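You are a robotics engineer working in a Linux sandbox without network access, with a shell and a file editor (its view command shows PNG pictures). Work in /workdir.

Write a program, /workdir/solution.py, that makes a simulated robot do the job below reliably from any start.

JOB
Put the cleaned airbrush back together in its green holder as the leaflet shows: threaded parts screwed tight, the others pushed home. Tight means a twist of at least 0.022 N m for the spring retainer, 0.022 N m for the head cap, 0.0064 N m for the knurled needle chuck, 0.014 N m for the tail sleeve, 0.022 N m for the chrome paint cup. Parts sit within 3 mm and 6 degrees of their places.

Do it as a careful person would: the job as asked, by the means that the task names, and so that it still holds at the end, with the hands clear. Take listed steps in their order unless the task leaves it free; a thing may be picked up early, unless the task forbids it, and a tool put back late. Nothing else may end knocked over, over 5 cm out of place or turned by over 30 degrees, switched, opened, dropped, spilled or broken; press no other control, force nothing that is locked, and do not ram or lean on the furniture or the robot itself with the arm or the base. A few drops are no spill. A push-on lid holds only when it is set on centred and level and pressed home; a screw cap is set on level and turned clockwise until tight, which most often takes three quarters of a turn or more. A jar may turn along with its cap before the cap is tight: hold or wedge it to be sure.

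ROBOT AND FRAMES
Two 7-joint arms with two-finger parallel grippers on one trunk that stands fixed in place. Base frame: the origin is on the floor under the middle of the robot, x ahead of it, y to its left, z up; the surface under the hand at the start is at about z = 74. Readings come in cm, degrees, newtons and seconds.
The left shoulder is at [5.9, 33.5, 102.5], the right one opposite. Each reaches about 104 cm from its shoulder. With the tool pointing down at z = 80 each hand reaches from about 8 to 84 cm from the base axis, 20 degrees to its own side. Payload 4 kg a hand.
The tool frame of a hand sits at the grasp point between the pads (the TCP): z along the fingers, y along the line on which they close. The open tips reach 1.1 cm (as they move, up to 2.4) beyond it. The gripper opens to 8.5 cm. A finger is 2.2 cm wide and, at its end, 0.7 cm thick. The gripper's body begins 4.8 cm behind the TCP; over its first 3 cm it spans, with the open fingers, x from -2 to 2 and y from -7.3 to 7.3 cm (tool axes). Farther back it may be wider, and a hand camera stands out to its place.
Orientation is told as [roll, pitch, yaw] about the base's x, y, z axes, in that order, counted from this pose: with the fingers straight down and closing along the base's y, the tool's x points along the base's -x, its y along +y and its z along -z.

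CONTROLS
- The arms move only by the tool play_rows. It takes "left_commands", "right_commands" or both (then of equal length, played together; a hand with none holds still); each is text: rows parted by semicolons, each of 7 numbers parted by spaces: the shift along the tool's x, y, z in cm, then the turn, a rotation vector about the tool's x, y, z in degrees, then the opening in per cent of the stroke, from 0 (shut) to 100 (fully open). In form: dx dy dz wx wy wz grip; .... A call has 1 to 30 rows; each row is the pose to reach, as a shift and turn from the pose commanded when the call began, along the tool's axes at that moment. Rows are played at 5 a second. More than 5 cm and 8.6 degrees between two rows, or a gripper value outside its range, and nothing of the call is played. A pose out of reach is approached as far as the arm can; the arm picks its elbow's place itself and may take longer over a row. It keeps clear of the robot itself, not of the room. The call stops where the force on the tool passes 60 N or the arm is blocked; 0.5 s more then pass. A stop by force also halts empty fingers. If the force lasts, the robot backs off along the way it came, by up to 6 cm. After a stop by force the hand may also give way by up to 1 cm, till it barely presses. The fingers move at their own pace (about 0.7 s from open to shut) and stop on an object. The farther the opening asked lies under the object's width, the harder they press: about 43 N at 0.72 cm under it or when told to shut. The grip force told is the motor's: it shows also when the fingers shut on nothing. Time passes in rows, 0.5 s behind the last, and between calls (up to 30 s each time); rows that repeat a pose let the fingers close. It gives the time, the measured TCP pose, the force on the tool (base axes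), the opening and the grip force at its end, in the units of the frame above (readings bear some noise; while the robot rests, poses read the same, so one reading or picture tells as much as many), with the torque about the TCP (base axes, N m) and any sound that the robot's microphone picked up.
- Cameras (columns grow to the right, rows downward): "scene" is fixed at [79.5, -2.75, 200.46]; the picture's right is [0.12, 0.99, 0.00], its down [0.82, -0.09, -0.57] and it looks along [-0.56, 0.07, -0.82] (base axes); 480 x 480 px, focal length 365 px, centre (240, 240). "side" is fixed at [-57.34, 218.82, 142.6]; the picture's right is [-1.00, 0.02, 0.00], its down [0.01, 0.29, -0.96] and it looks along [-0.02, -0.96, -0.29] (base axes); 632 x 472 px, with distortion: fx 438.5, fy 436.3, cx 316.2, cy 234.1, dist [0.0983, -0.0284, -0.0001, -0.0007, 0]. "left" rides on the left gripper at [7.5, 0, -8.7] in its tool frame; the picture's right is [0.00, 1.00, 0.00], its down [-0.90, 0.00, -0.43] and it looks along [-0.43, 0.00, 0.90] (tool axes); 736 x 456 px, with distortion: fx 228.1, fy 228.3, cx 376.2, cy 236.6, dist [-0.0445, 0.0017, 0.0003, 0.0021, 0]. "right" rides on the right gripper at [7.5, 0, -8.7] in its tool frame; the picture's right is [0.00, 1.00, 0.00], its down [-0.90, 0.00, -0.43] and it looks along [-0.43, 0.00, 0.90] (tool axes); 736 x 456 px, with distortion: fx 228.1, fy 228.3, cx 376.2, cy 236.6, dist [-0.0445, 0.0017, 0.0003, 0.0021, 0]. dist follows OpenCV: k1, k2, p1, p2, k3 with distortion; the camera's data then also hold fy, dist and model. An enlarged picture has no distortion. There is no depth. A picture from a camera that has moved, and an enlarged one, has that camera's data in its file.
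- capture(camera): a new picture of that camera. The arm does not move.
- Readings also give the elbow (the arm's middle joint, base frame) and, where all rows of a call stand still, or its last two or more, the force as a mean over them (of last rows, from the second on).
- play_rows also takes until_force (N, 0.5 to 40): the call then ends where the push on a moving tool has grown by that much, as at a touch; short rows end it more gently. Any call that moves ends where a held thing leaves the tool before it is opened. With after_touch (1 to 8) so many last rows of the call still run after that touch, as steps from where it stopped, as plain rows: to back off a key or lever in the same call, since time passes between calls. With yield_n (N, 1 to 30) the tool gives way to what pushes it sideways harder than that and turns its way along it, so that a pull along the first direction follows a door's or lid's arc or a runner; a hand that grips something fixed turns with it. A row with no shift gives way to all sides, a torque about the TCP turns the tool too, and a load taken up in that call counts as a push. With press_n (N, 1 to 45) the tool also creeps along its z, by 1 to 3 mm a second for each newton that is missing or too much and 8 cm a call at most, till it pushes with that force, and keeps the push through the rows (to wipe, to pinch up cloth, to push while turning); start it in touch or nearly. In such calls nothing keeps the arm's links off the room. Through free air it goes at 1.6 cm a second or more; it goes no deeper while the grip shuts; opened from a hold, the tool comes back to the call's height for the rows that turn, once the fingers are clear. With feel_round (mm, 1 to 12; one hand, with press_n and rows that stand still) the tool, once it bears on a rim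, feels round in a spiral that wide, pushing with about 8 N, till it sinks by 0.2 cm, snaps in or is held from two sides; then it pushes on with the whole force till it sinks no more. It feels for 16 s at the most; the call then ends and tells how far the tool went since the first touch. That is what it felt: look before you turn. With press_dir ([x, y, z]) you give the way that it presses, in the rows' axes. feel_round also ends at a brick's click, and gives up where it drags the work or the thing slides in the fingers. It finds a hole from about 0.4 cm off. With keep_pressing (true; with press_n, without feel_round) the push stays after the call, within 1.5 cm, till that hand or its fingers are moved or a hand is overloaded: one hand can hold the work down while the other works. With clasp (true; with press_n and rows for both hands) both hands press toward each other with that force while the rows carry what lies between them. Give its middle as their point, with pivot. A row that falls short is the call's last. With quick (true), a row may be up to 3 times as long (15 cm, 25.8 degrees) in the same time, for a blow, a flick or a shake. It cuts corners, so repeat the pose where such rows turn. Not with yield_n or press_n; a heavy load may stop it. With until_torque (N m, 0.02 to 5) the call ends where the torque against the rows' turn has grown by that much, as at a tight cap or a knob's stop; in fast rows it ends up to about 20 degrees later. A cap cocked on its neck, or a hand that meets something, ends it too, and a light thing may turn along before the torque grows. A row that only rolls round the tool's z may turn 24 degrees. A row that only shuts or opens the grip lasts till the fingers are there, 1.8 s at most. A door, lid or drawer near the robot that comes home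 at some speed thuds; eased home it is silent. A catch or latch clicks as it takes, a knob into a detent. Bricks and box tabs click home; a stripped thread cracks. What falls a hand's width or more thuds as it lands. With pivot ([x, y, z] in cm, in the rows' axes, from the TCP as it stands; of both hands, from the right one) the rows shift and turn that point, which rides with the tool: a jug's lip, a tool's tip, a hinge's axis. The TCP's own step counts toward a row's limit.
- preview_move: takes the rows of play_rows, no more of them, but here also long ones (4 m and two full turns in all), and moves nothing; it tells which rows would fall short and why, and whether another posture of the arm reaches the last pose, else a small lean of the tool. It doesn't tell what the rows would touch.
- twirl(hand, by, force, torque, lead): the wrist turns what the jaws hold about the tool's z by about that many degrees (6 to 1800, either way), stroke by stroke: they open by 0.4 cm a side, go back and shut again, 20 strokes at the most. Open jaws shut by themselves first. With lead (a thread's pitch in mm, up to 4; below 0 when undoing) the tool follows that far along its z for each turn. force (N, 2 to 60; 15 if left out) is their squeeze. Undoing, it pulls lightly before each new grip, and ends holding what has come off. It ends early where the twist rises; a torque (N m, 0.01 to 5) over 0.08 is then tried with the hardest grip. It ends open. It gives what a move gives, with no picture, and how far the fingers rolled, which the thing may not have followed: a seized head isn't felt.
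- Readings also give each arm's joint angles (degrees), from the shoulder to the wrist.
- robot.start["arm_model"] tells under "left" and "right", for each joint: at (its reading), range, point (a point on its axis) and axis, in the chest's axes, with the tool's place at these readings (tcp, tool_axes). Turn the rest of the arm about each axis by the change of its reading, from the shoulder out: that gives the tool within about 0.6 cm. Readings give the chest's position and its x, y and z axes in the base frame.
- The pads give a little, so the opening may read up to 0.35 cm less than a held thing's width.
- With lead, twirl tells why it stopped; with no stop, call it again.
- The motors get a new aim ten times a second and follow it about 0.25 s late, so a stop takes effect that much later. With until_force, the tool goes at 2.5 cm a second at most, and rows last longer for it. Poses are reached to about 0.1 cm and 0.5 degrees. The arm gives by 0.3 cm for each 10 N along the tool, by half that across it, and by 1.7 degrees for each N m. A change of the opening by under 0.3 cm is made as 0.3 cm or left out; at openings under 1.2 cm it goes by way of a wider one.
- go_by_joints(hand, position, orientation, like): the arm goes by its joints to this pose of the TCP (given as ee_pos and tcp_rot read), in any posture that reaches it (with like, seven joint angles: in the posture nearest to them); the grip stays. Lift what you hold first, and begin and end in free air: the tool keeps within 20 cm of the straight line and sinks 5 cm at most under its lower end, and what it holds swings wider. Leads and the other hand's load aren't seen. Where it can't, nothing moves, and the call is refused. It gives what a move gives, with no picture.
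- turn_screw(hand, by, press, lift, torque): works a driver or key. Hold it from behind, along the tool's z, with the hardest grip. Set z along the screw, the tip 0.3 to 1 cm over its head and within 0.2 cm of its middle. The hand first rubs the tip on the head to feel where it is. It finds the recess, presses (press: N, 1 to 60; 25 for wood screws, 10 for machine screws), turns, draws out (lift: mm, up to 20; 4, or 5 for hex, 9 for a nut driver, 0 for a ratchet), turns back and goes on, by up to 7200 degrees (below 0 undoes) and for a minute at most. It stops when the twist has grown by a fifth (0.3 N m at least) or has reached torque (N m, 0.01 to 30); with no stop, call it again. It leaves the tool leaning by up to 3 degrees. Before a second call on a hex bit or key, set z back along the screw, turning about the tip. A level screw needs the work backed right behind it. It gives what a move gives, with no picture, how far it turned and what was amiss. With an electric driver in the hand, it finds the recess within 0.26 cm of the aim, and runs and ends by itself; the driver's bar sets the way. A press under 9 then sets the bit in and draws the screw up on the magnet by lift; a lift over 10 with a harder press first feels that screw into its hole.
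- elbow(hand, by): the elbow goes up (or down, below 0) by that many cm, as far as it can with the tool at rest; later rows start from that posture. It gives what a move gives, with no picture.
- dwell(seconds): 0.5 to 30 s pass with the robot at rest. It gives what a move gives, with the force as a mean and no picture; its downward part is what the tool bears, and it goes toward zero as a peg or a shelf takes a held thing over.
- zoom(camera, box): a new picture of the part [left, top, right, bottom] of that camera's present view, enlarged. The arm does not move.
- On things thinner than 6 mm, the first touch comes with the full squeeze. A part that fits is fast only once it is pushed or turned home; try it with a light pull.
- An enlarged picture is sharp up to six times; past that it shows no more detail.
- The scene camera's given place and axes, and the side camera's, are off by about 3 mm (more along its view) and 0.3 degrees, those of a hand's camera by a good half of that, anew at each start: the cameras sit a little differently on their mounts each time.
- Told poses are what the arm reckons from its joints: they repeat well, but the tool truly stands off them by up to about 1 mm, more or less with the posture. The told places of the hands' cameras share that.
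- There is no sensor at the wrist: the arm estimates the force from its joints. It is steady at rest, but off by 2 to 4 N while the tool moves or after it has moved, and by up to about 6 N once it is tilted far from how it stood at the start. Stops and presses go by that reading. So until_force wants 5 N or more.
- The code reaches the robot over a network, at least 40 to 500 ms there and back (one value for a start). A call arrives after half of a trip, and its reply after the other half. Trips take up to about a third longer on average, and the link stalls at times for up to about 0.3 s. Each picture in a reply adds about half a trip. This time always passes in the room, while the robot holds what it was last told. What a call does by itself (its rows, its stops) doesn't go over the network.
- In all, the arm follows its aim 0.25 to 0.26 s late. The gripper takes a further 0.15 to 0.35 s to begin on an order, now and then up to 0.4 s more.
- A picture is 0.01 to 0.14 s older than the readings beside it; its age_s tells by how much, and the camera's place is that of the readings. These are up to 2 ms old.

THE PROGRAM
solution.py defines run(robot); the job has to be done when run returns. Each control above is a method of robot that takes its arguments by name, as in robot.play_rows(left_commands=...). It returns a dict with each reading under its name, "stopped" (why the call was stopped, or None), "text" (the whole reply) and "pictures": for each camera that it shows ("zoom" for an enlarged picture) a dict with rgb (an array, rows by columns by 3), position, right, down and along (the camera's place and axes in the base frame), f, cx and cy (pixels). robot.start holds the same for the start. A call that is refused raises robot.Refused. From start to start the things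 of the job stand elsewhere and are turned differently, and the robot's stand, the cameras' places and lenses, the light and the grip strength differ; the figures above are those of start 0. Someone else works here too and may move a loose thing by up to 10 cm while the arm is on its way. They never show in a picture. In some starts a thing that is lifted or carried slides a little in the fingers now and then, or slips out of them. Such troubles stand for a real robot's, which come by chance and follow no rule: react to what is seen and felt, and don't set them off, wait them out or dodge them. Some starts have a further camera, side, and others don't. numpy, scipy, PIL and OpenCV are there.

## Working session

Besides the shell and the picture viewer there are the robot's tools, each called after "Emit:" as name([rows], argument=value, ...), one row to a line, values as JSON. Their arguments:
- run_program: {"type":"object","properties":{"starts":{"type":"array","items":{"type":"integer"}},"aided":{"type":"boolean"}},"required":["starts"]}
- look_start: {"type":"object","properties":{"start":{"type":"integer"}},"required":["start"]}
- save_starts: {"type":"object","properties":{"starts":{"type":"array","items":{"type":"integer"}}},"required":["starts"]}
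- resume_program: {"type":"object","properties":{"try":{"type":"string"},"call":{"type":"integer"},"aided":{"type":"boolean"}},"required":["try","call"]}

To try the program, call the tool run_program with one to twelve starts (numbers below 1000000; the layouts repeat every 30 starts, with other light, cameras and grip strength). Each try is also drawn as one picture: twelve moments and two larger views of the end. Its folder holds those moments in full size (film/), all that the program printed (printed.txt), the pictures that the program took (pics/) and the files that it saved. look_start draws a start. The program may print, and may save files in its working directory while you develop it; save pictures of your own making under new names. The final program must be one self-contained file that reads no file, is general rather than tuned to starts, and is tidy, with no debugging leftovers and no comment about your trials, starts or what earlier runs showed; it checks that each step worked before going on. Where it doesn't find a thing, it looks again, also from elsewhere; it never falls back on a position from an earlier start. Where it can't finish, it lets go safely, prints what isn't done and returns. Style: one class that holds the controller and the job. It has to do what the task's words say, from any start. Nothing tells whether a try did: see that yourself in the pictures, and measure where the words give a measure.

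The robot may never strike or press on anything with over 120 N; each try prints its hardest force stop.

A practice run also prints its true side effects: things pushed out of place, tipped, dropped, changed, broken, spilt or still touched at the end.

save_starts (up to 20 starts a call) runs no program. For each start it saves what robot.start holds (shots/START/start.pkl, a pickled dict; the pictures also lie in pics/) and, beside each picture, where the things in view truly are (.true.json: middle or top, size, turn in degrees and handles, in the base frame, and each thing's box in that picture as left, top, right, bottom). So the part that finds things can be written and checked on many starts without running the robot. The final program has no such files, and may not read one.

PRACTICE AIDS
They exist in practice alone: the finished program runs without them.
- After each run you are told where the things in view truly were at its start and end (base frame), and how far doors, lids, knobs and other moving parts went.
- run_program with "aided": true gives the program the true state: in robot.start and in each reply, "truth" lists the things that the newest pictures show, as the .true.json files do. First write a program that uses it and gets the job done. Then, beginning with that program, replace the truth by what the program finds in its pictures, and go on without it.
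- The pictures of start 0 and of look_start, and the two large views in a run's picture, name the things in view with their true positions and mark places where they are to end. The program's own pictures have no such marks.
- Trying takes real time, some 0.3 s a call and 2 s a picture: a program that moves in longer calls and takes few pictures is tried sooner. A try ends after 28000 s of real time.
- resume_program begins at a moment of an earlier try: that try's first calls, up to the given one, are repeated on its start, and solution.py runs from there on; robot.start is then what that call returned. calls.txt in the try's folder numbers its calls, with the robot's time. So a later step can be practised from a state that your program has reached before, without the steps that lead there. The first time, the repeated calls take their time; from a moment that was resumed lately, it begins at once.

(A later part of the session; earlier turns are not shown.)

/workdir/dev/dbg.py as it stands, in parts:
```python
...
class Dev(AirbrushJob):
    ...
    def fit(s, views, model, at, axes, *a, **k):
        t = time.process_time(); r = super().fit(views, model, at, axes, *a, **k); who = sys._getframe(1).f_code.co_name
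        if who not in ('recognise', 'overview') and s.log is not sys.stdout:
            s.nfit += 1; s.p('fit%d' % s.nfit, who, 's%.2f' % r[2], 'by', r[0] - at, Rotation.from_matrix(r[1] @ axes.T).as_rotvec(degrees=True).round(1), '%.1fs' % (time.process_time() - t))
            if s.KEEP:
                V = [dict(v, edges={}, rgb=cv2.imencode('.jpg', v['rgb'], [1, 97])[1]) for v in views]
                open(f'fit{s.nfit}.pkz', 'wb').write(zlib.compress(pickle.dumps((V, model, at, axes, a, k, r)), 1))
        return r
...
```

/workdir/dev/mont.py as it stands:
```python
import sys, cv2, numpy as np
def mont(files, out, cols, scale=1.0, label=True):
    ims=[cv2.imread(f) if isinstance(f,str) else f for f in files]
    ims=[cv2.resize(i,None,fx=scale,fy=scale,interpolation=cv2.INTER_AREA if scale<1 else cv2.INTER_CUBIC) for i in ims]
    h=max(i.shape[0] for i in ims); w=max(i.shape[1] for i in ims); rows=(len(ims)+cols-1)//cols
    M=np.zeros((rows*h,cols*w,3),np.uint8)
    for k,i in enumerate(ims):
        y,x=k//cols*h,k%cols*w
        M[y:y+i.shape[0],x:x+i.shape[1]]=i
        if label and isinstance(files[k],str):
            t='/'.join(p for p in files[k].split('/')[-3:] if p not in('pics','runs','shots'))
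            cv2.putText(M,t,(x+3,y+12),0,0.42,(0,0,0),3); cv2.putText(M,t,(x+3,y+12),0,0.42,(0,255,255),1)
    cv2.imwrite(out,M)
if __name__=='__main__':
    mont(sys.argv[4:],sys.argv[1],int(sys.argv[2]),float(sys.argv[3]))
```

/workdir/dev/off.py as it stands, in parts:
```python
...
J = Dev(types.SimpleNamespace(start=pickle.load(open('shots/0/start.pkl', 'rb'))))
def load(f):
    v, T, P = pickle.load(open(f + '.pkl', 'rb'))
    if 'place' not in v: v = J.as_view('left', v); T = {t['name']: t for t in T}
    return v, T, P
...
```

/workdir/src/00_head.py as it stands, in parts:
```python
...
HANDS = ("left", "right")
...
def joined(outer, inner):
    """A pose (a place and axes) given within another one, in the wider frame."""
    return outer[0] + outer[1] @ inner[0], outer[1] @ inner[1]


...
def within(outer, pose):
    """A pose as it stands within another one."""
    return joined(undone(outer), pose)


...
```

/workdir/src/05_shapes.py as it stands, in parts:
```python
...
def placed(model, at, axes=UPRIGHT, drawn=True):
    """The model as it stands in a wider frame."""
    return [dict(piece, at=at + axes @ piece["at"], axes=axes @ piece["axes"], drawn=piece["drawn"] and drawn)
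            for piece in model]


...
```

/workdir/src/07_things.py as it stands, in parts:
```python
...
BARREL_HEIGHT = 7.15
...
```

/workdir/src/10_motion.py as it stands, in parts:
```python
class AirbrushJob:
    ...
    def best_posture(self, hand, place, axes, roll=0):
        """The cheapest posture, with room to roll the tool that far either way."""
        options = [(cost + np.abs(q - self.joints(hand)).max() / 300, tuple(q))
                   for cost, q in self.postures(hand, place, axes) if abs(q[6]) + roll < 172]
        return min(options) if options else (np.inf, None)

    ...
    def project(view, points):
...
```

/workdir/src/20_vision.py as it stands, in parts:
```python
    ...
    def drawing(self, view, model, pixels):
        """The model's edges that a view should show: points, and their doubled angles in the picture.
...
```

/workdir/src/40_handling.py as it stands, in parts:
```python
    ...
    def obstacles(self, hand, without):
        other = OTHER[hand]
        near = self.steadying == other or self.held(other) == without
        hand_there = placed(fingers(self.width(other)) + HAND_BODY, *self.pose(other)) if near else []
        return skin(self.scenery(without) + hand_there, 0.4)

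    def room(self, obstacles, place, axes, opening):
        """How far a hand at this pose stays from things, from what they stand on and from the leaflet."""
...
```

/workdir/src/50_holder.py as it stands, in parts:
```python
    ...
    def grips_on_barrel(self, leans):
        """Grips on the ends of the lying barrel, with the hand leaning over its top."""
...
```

```bash
cd /workdir && cut -c1-200 runs/047_start7/log.txt | head -60; tail -3 runs/047_start7/calls.txt; cat > /tmp/a.py <<'E'
exec(open('/workdir/dev/off.py').read())
J.__dict__.update(pickle.load(open('runs/047_start7/state_83.pkl','rb')))
seat=(J.loose['holder'][0]+BARREL_HEIGHT*Z,J.loose['holder'][1])
for dx,dy in ((0,0),(-2,20),(15,10),(10,-3)):
  d=np.array([dx,dy,0]); print('board',J.board[0]+d)
  for lean in (10,20,30,40,50):
    for g in J.grips_on_barrel([lean]):
        end=joined(seat,within(J.loose['barrel'],g[:2]))
        print('  ',lean,g[1][:,0],'room %.1f %.1f'%(J.room(J.obstacles(L,'barrel'),*g[:2],8.5),J.room(J.obstacles(L,'barrel'),*end,7.6)),*['%s %.1f %.1f %.1f'%(h[0],J.best_posture(h,g[0]+d,g[1],35)[0],J.best_posture(h,g[0]+d+12*Z,g[1],35)[0],J.best_posture(h,end[0]+d,end[1])[0]) for h in HANDS])
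E
python3 /tmp/a.py
```

```text
#15 fit1 calibrate s1.02 by [ 0.05  0.   -0.17] [ 0.1 -0.  -0.2] 0.9s
#18 fit2 calibrate s1.05 by [ 0.14 -0.07 -0.03] [ 0.2  0.  -0.1] 0.8s
#18 == state find real 42 cpu 3 sim 68
#18 find holder barrel cup lid
  #22 recognise left
    #24 -> holder s0.63 [ 42.94 -11.47  78.55] t0.0 h90.1 true [43.0, -11.5, 78.5] y-90 t0
  #24 recognise left
    #26 -> barrel s0.27 [ 56.83 -17.65  75.55] t90.0 h262.6 true [32.7, -11.8, 75.5] y0 t89
  #26 recognise left
    #28 -> barrel s0.55 [ 33.24 -11.48  75.55] t90.0 h90.0 true [32.7, -11.8, 75.5] y0 t89
  #28 recognise left
    #30 -> lid s0.85 [ 53.5  -14.49  75.8 ] t0.1 h49.3 true [53.5, -14.4, 75.8] y-143 t0
  #30 recognise left
    #32 -> cup s0.63 [41.63  6.61 76.03] t66.4 h248.2 true [41.3, 6.8, 76.0] y75 t69
#32 == state put_elsewhere real 81 cpu 22 sim 73
#32 put_elsewhere lid
  #33 grasp right lid
    #41 locate lid
      #41 fit3 locate s0.56 by [ 0.18 -0.03 -0.02] [ 0.  -0.3  0. ] 2.8s
      #41 -> [ 53.68 -14.52  75.78] t0.0 h0.0 true [53.5, -14.4, 75.8] y-143 t0
    #44 locate lid
      #44 fit4 locate s0.65 by [ 0.07  0.04 -0.  ] [0. 0. 0.] 0.4s
      #44 -> [ 53.75 -14.48  75.78] t0.0 h0.0 true [53.5, -14.4, 75.8] y-143 t0
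    #52 squeeze right lid 1.2
      #53 -> r [53.74, -14.44, 78.29] F [-2.1  2.   0.7] w 1.21 44 [-0.2, -0.2, 30.0] [ 54.  58.  58.  94. 125. -62.  51.]
  #54 put_down right
#60 == state seat_barrel real 126 cpu 26 sim 146
#60 seat_barrel
  #60 == state move_holder real 126 cpu 26 sim 146
  #60 move_holder
    #60 grasp right holder
      #69 locate holder
        #69 fit5 locate s0.46 by [ 0.41 -0.02  0.  ] [0. 0. 0.] 3.3s
        #69 -> [ 43.34 -11.49  78.55] t0.0 h90.1 true [43.0, -11.5, 78.5] y-90 t0
      #73 locate holder
        #73 fit6 locate s0.39 by [-0.07 -0.23  0.  ] [0. 0. 0.] 0.7s
        #73 -> [ 43.27 -11.72  78.55] t0.0 h90.1 true [43.0, -11.5, 78.5] y-90 t0
      #74 squeeze right holder 2.0
        #75 -> r [43.27, -11.43, 81.11] F [-1.4  1.4  0.6] w 1.83 44 [-0.2, 0.1, 90.1] [ 70.  51.  65. 110. 125. -59. 111.]
#83 Traceback (most recent call last):
  File "solution.py", line 1610, in run
    j.clear_the_way(); j.seat_barrel()
                       ~~~~~~~~~~~~~^^
  File "solution.py", line 1591, in f
    r = getattr(AirbrushJob, name)(s, *a, **k)
  File "solution.py", line 1272, in seat_barrel
    raise Trouble("no hand can put the barrel in")
<run_path>.Trouble: no hand can put the barrel in

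#83 == state end real 170 cpu 31 sim 189
81 184.8 s play_rows
82 186.2 s play_rows
83 188.8 s play_rows
board [ 42.07 -11.55  74.9 ]
   10 [-0.98  0.    0.17] room 3.9 -0.9 l 1.0 1.2 inf r 0.9 1.2 inf
   10 [ 0.98 -0.   -0.17] room 3.2 0.8 l 3.5 2.8 inf r inf inf inf
   20 [-0.94  0.    0.34] room 3.9 0.7 l 0.9 1.0 inf r 0.9 1.3 inf
   20 [ 0.94 -0.   -0.34] room 1.6 0.8 l 3.2 2.5 inf r inf inf inf
   30 [-0.87  0.    0.5 ] room 3.8 0.8 l 0.8 1.3 inf r 1.0 1.3 inf
   30 [ 0.87 -0.   -0.5 ] room 0.0 0.8 l 4.2 2.5 inf r inf inf inf
   40 [-0.77  0.    0.64] room 1.7 0.8 l 1.1 2.1 3.5 r 1.0 1.7 4.5
   40 [ 0.77 -0.   -0.64] room 0.0 0.8 l 4.1 3.1 3.3 r inf inf 3.9
   50 [-0.64  0.    0.77] room 0.7 0.8 l 2.2 3.6 2.4 r 1.3 2.5 3.9
   50 [ 0.64 -0.   -0.77] room -0.5 0.8 l 4.1 3.7 2.3 r inf inf 3.3
board [40.07  8.45 74.9 ]
   10 [-0.98  0.    0.17] room 3.9 -0.9 l 0.8 1.1 inf r 0.9 1.1 inf
   10 [ 0.98 -0.   -0.17] room 3.2 0.8 l inf inf inf r 3.7 3.2 inf
   20 [-0.94  0.    0.34] room 3.9 0.7 l 0.8 1.1 inf r 0.8 1.0 inf
   20 [ 0.94 -0.   -0.34] room 1.6 0.8 l inf inf inf r 4.7 3.7 inf
   30 [-0.87  0.    0.5 ] room 3.8 0.8 l 0.8 1.1 inf r 0.8 1.0 inf
   30 [ 0.87 -0.   -0.5 ] room 0.0 0.8 l inf inf inf r 4.5 3.5 inf
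   40 [-0.77  0.    0.64] room 1.7 0.8 l 0.9 1.4 4.2 r 0.8 1.5 3.5
   40 [ 0.77 -0.   -0.64] room 0.0 0.8 l inf inf 4.6 r 4.5 3.6 4.1
   50 [-0.64  0.    0.77] room 0.7 0.8 l 1.1 2.2 3.6 r 1.4 2.5 2.5
   50 [ 0.64 -0.   -0.77] room -0.5 0.8 l inf inf 4.0 r 4.7 3.6 3.0
board [57.07 -1.55 74.9 ]
   10 [-0.98  0.    0.17] room 3.9 -0.9 l 1.1 1.3 inf r 1.1 1.3 inf
   10 [ 0.98 -0.   -0.17] room 3.2 0.8 l inf inf inf r inf inf inf
   20 [-0.94  0.    0.34] room 3.9 0.7 l 1.0 1.7 inf r 1.1 1.5 inf
   20 [ 0.94 -0.   -0.34] room 1.6 0.8 l inf inf inf r inf inf inf
   30 [-0.87  0.    0.5 ] room 3.8 0.8 l 1.6 3.3 3.7 r 1.4 2.8 3.9
   30 [ 0.87 -0.   -0.5 ] room 0.0 0.8 l inf inf 4.1 r inf inf 3.4
   40 [-0.77  0.    0.64] room 1.7 0.8 l 5.0 inf 3.2 r 3.2 inf 3.5
   40 [ 0.77 -0.   -0.64] room 0.0 0.8 l inf inf 3.8 r inf inf 3.0
   50 [-0.64  0.    0.77] room 0.7 0.8 l inf inf 2.4 r inf inf 2.5
   50 [ 0.64 -0.   -0.77] room -0.5 0.8 l inf inf 4.0 r inf inf 3.6
board [ 52.07 -14.55  74.9 ]
   10 [-0.98  0.    0.17] room 3.9 -0.9 l 1.1 1.3 inf r 1.0 1.3 inf
   10 [ 0.98 -0.   -0.17] room 3.2 0.8 l 3.9 3.1 inf r inf inf inf
   20 [-0.94  0.    0.34] room 3.9 0.7 l 1.1 2.1 inf r 1.1 1.4 inf
   20 [ 0.94 -0.   -0.34] room 1.6 0.8 l inf 3.5 inf r inf inf inf
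   30 [-0.87  0.    0.5 ] room 3.8 0.8 l 2.8 inf inf r 1.2 1.8 4.2
   30 [ 0.87 -0.   -0.5 ] room 0.0 0.8 l 5.2 inf inf r inf inf 3.7
   40 [-0.77  0.    0.64] room 1.7 0.8 l inf inf 3.2 r 1.6 3.0 2.7
   40 [ 0.77 -0.   -0.64] room 0.0 0.8 l inf inf 3.0 r inf inf 2.1
   50 [-0.64  0.    0.77] room 0.7 0.8 l inf inf 2.3 r 3.0 4.9 2.5
   50 [ 0.64 -0.   -0.77] room -0.5 0.8 l inf inf 2.2 r inf inf 2.0
```

```bash
cd /workdir && cat >> dev/off.py <<'E'
def loadfit(run, n):
    V, model, at, axes, a, k, r = pickle.loads(zlib.decompress(open(glob.glob(f'runs/{run}*/fit{n}.pkz')[0], 'rb').read()))
    return [dict(v, rgb=cv2.imdecode(v['rgb'], 1)) for v in V], model, at, axes, a, k, r
def show(V, model, at, axes, size=380):
    out = []
    for v in V:
        pts, _ = J.drawing(v, placed(model, at, axes), 6); sp = J.project(v, pts if len(pts) else at[None]); span = max(np.ptp(sp, axis=0).max() * 1.3, 130); sc = size / span; c = (sp.min(0) + sp.max(0)) / 2
        M = np.array([[sc, 0, size / 2 - c[0] * sc], [0, sc, size / 2 - c[1] * sc]]); im = cv2.warpAffine(v['rgb'][:, :, ::-1], M, (size, size), flags=cv2.INTER_CUBIC if sc > 1 else cv2.INTER_AREA)
        for p in J.project(v, J.drawing(v, placed(model, at, axes), 7 / sc)[0]): cv2.circle(im, tuple(int(round(x)) for x in M @ [*p, 1]), 1, (0, 0, 255), -1)
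        out.append(im)
    return out
E
cat > dev/sf.py <<'E'
exec(open('/workdir/dev/off.py').read())
ims = []
for n in sys.argv[2:]:
    V, model, at, axes, a, k, r = loadfit(sys.argv[1], n)
    for im in show(V, model, *r[:2]): cv2.putText(im, f'{n} s{r[2]:.2f}', (4, 14), 0, .5, (0, 255, 255)); ims.append(im)
mont(ims, 'v/a.png', min(4, len(ims)))
E
python3 dev/sf.py 047 3 4 5 6; cat > /tmp/a.py <<'E'
exec(open('/workdir/dev/off.py').read())
for n in (3,5):
    V,model,at,axes,a,k,r=loadfit('047',n)
    q=J.fit(V,model,at,axes,[.6*X,.6*Y,.6*Z],a[1]); print(q[0]-at,q[2])
    for v in V:
        q=J.fit([v],model,at,axes,[.6*X,.6*Y]); print('   ',q[0]-at,q[2], v['place']-at)
E
python3 /tmp/a.py
```

```text
[ 0.18 -0.03 -0.01] 0.557524561882019
    [ 0.27 -0.01  0.  ] 0.7286019921302795 [-2.86 -7.04 15.07]
    [ 0.16 -0.03  0.  ] 0.8528313040733337 [-7.55  1.21 15.  ]
[ 0.41 -0.02 -0.35] 0.5470869541168213
    [ 0.51 -0.11  0.  ] 0.5488392114639282 [ 4.67 -5.76 20.57]
    [ 0.3  -0.13  0.  ] 0.5421233177185059 [-4.68 -5.66 20.6 ]
```

View /workdir/v/a.png

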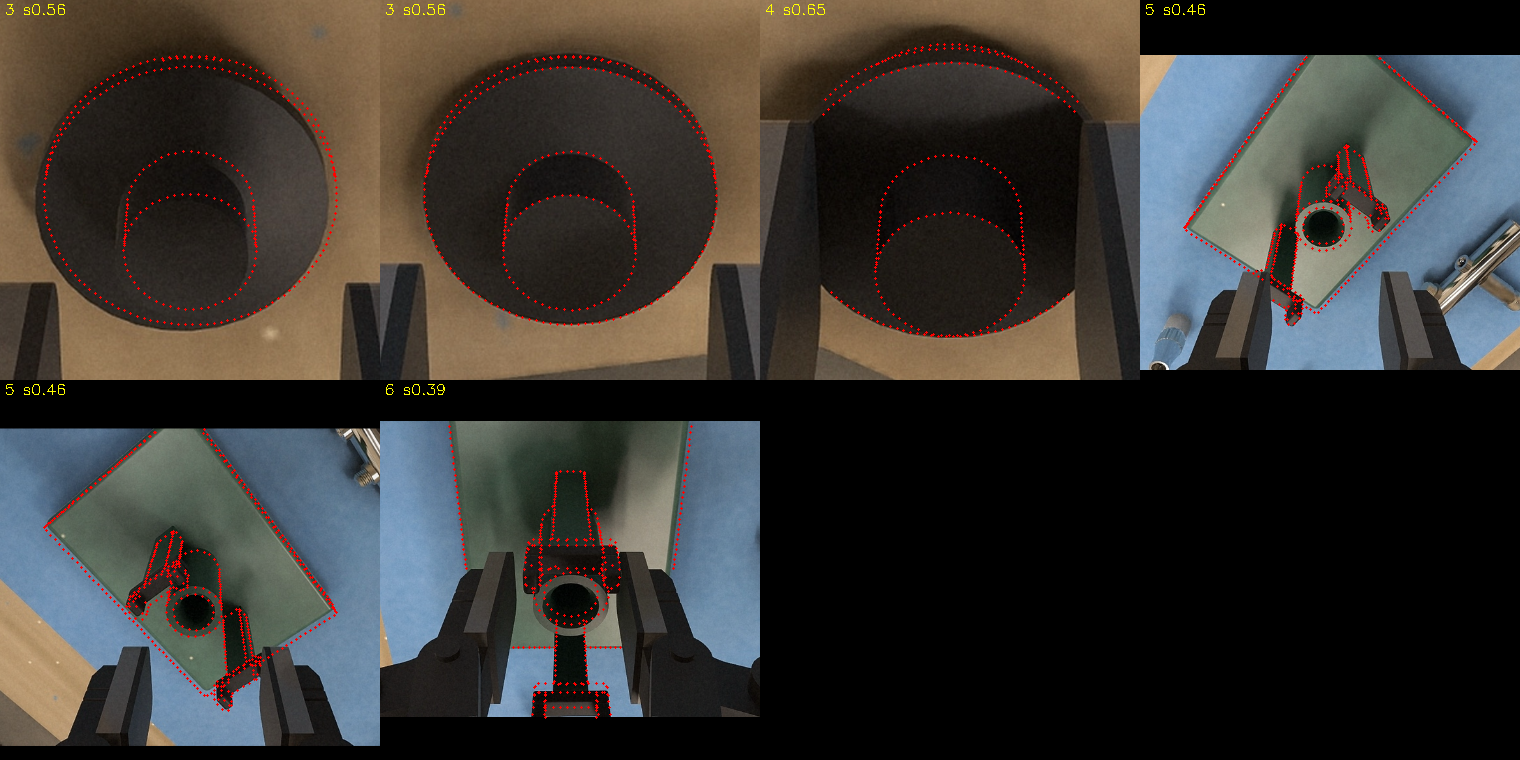

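```bash
cd /workdir; ls; ls src dev runs | head -120; wc -l src/*; cat src/00_head.py src/05_shapes.py
```

```text
__pycache__
dev
pics
runs
shots
solution.py
src
start0
v
dev:
cal.py
consts.py
dbg.py
e1.py
k1.py
k2.py
kin.py
lib.py
mk.sh
mont.py
off.py
sf.py
srch.py
truth.py
tune.py
x.py

runs:
002_start1
003_start0
004_start0
005_start7
006_start7
007_start7
008_start7
009_start7
010_start7
011_start7
012_start7
013_start7
014_start7
015_start7
016_start7
017_start7
018_start7
019_start7
020_start7
021_start7
022_start7
023_start7
024_start7
025_start7
026_start7
027_start7
028_start7
029_start7
030_start7
031_start7
032_start7
033_start7
034_start7
035_start7
036_start7
037_start7
038_start7
039_start7
040_start7
041_start7
042_start7
043_start7
044_start16
044_start2
044_start7
045_start0
045_start10
045_start12
045_start3
045_start4
045_start5
045_start7
046_start12
046_start3
046_start4
047_start7

src:
00_head.py
05_shapes.py
07_things.py
10_motion.py
20_vision.py
30_survey.py
40_handling.py
50_holder.py
60_parts.py
   89 src/00_head.py
   79 src/05_shapes.py
  137 src/07_things.py
  276 src/10_motion.py
  124 src/20_vision.py
  208 src/30_survey.py
  266 src/40_handling.py
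  154 src/50_holder.py
  200 src/60_parts.py
 1533 total
"""Puts the airbrush back together in its holder, in the order of the leaflet.

Lengths are in cm, angles in degrees and forces in N; places are in the base
frame unless a name or comment says otherwise.
"""
import warnings

import cv2
import numpy as np
from scipy import ndimage, optimize, spatial
from scipy.spatial.transform import Rotation

X, Y, Z = np.eye(3)
HANDS = ("left", "right")
OTHER = {"left": "right", "right": "left"}
SIDE = {"left": 1, "right": -1}
TOOL_DOWN = np.diag([-1.0, 1.0, -1.0])
STROKE = 8.5
ELBOW_ROOM = 60
CAMERA_AT = np.array([7.5, 0.0, -8.7])
CAMERA_AXES = np.array([[0.0, 1.0, 0.0], [-0.9026, 0.0, -0.4305], [-0.4305, 0.0, 0.9026]]).T

TABLE_TOP = 74.0
BOARD_TOP = 74.9
CLEAR_HEIGHT = 94.0
UPRIGHT = np.eye(3)


class Trouble(Exception):
    """A step did not work out."""


def unit(v):
    v = np.asarray(v, float)
    return v / np.linalg.norm(v)


def turn(axis, degrees):
    return Rotation.from_rotvec(unit(axis) * degrees, degrees=True).as_matrix()


def frame(z, x):
    """The axes whose z is the one given and whose x lies nearest to the one given."""
    z = unit(z)
    x = unit(np.asarray(x, float) - z * np.dot(x, z))
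    return np.stack([x, np.cross(z, x), z], axis=1)


def angle_between(a, b):
    return float(np.degrees(np.arccos(np.clip(unit(a) @ unit(b), -1, 1))))


def heading(way):
    return float(np.degrees(np.arctan2(way[1], way[0])) % 360)


def across(way, length=1.0):
    """Two ways square to this one."""
    return frame(way, X if abs(unit(way)[0]) < 0.9 else Y).T[:2] * length


def spun(rotation):
    return Rotation.from_rotvec(rotation, degrees=True).as_matrix()


def lattice(ways, counts):
    """Even steps along each of the ways, that many to either side."""
    spans = [np.linspace(-1, 1, 2 * int(count) + 1) for count in counts]
    return np.stack(np.meshgrid(*spans), axis=-1).reshape(-1, len(ways)) @ ways if spans else np.zeros((1, 3))


def joined(outer, inner):
    """A pose (a place and axes) given within another one, in the wider frame."""
    return outer[0] + outer[1] @ inner[0], outer[1] @ inner[1]


def undone(pose):
    return -pose[1].T @ pose[0], pose[1].T


def within(outer, pose):
    """A pose as it stands within another one."""
    return joined(undone(outer), pose)


def tip_reach(width):
    """How far the finger tips stand beyond the TCP at this opening."""
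    return np.sqrt(5.7 ** 2 - (width / 2 - 0.535) ** 2) - 3.28


# ------------------------------------------------------------------------ shapes
# A model is a list of pieces in a thing's own axes. A turned piece is given by
# its section, as (height, radius) corners; a block by its middle and its size.

def turned(section, at=(0, 0, 0), along=Z, drawn=True):
    section = np.array(section, float)
    low = section[:, 0].min()
    solid = np.zeros((int(np.ptp(section[:, 0]) * 100) + 3, int(section[:, 1].max() * 100) + 3), np.uint8)
    cv2.fillPoly(solid, [np.round((section - [low, 0])[:, ::-1] * 100 + [0, 1]).astype(np.int32)], 1)
    solid = cv2.erode(solid, np.ones((3, 3), np.uint8), borderType=cv2.BORDER_REPLICATE)
    axes = frame(along, X if abs(along[0]) < 0.9 else Y)
    return dict(section=section, solid=solid, low=low, at=np.array(at, float), axes=axes, drawn=drawn)


def block(at, size, drawn=True):
    return dict(half=np.array(size) / 2, at=np.array(at, float), axes=UPRIGHT, drawn=drawn)


def placed(model, at, axes=UPRIGHT, drawn=True):
    """The model as it stands in a wider frame."""
    return [dict(piece, at=at + axes @ piece["at"], axes=axes @ piece["axes"], drawn=piece["drawn"] and drawn)
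            for piece in model]


def inside(piece, points):
    local = (points - piece["at"]) @ piece["axes"]
    if "half" in piece:
        return np.all(np.abs(local) < piece["half"] - 0.015, axis=-1)
    rows, columns = piece["solid"].shape
    row = np.clip(np.round((local[..., 2] - piece["low"]) * 100 + 1), 0, rows - 1).astype(int)
    column = np.minimum(np.round(np.hypot(local[..., 0], local[..., 1]) * 100), columns - 1).astype(int)
    return piece["solid"][row, column] > 0


def dotted(start, end, spacing):
    count = int(round(np.linalg.norm(end - start) / spacing))
    shares = (np.arange(count)[:, None] + 0.5) / max(count, 1)
    return start + (end - start) * shares, np.tile(end - start, (count, 1))


def piece_edges(piece, eye, spacing):
    """Points on the rims and outlines of a piece, and the ways they run."""
    lines, axes = [], piece["axes"]
    if "half" in piece:
        for k in range(3):
            for signs in ((1, 1, 1), (1, 1, -1), (1, -1, 1), (1, -1, -1)):
                end = piece["half"] * np.roll(signs, k)
                lines.append(dotted(end * np.roll((-1, 1, 1), k), end, spacing))
    else:
        axes = frame(axes[:, 2], eye - piece["at"] + 1e-4)
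        aside, _, above = (eye - piece["at"]) @ axes
        section = piece["section"]
        for (h0, r0), (h1, r1) in zip(section, section[1:]):
            cosine = (r0 + (r1 - r0) / (h1 - h0) * (above - h0)) / aside if h1 > h0 else 1
            for sine in np.sqrt(max(0, 1 - cosine ** 2)) * np.array([-1, 1]) if abs(cosine) < 0.97 else []:
                lines.append(dotted(np.array([r0 * cosine, r0 * sine, h0]), np.array([r1 * cosine, r1 * sine, h1]), spacing))
        for before, (h, r), after in zip(section, section[1:], section[2:]):
            if r > 0 and angle_between(np.array([h, r]) - before, after - [h, r]) > 42:
                t = np.linspace(0, 2 * np.pi, max(8, int(2 * np.pi * r / spacing)), endpoint=False)
                lines.append((np.c_[r * np.cos(t), r * np.sin(t), np.full_like(t, h)], np.c_[-np.sin(t), np.cos(t), 0 * t]))
    points, ways = (np.concatenate(column) for column in zip(*lines))
    return piece["at"] + points @ axes.T, ways @ axes.T / np.linalg.norm(ways, axis=1, keepdims=True)


def visible_edges(model, eye, spacing):
    edges = [piece_edges(piece, eye, spacing) for piece in model if piece["drawn"]]
    points, ways = (np.concatenate(column) for column in zip(*edges))
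    sight = (eye - points) / np.linalg.norm(eye - points, axis=1, keepdims=True)
    probes = points[:, None] + sight[:, None] * np.geomspace(0.04, 12, 44)[:, None]
    seen = ~np.any([inside(piece, probes).any(axis=1) for piece in model], axis=0)
    return points[seen], ways[seen]


def skin(model, spacing=0.3):
    """Points spread over the outside of a model."""
    eyes = [20 * unit(way) for way in ((1, 0, 0.1), (0, 1, 0.1), (0.1, 0, 1))]
    return np.concatenate([piece_edges(piece, piece["at"] + eye, spacing)[0] for piece in model for eye in eyes])
```

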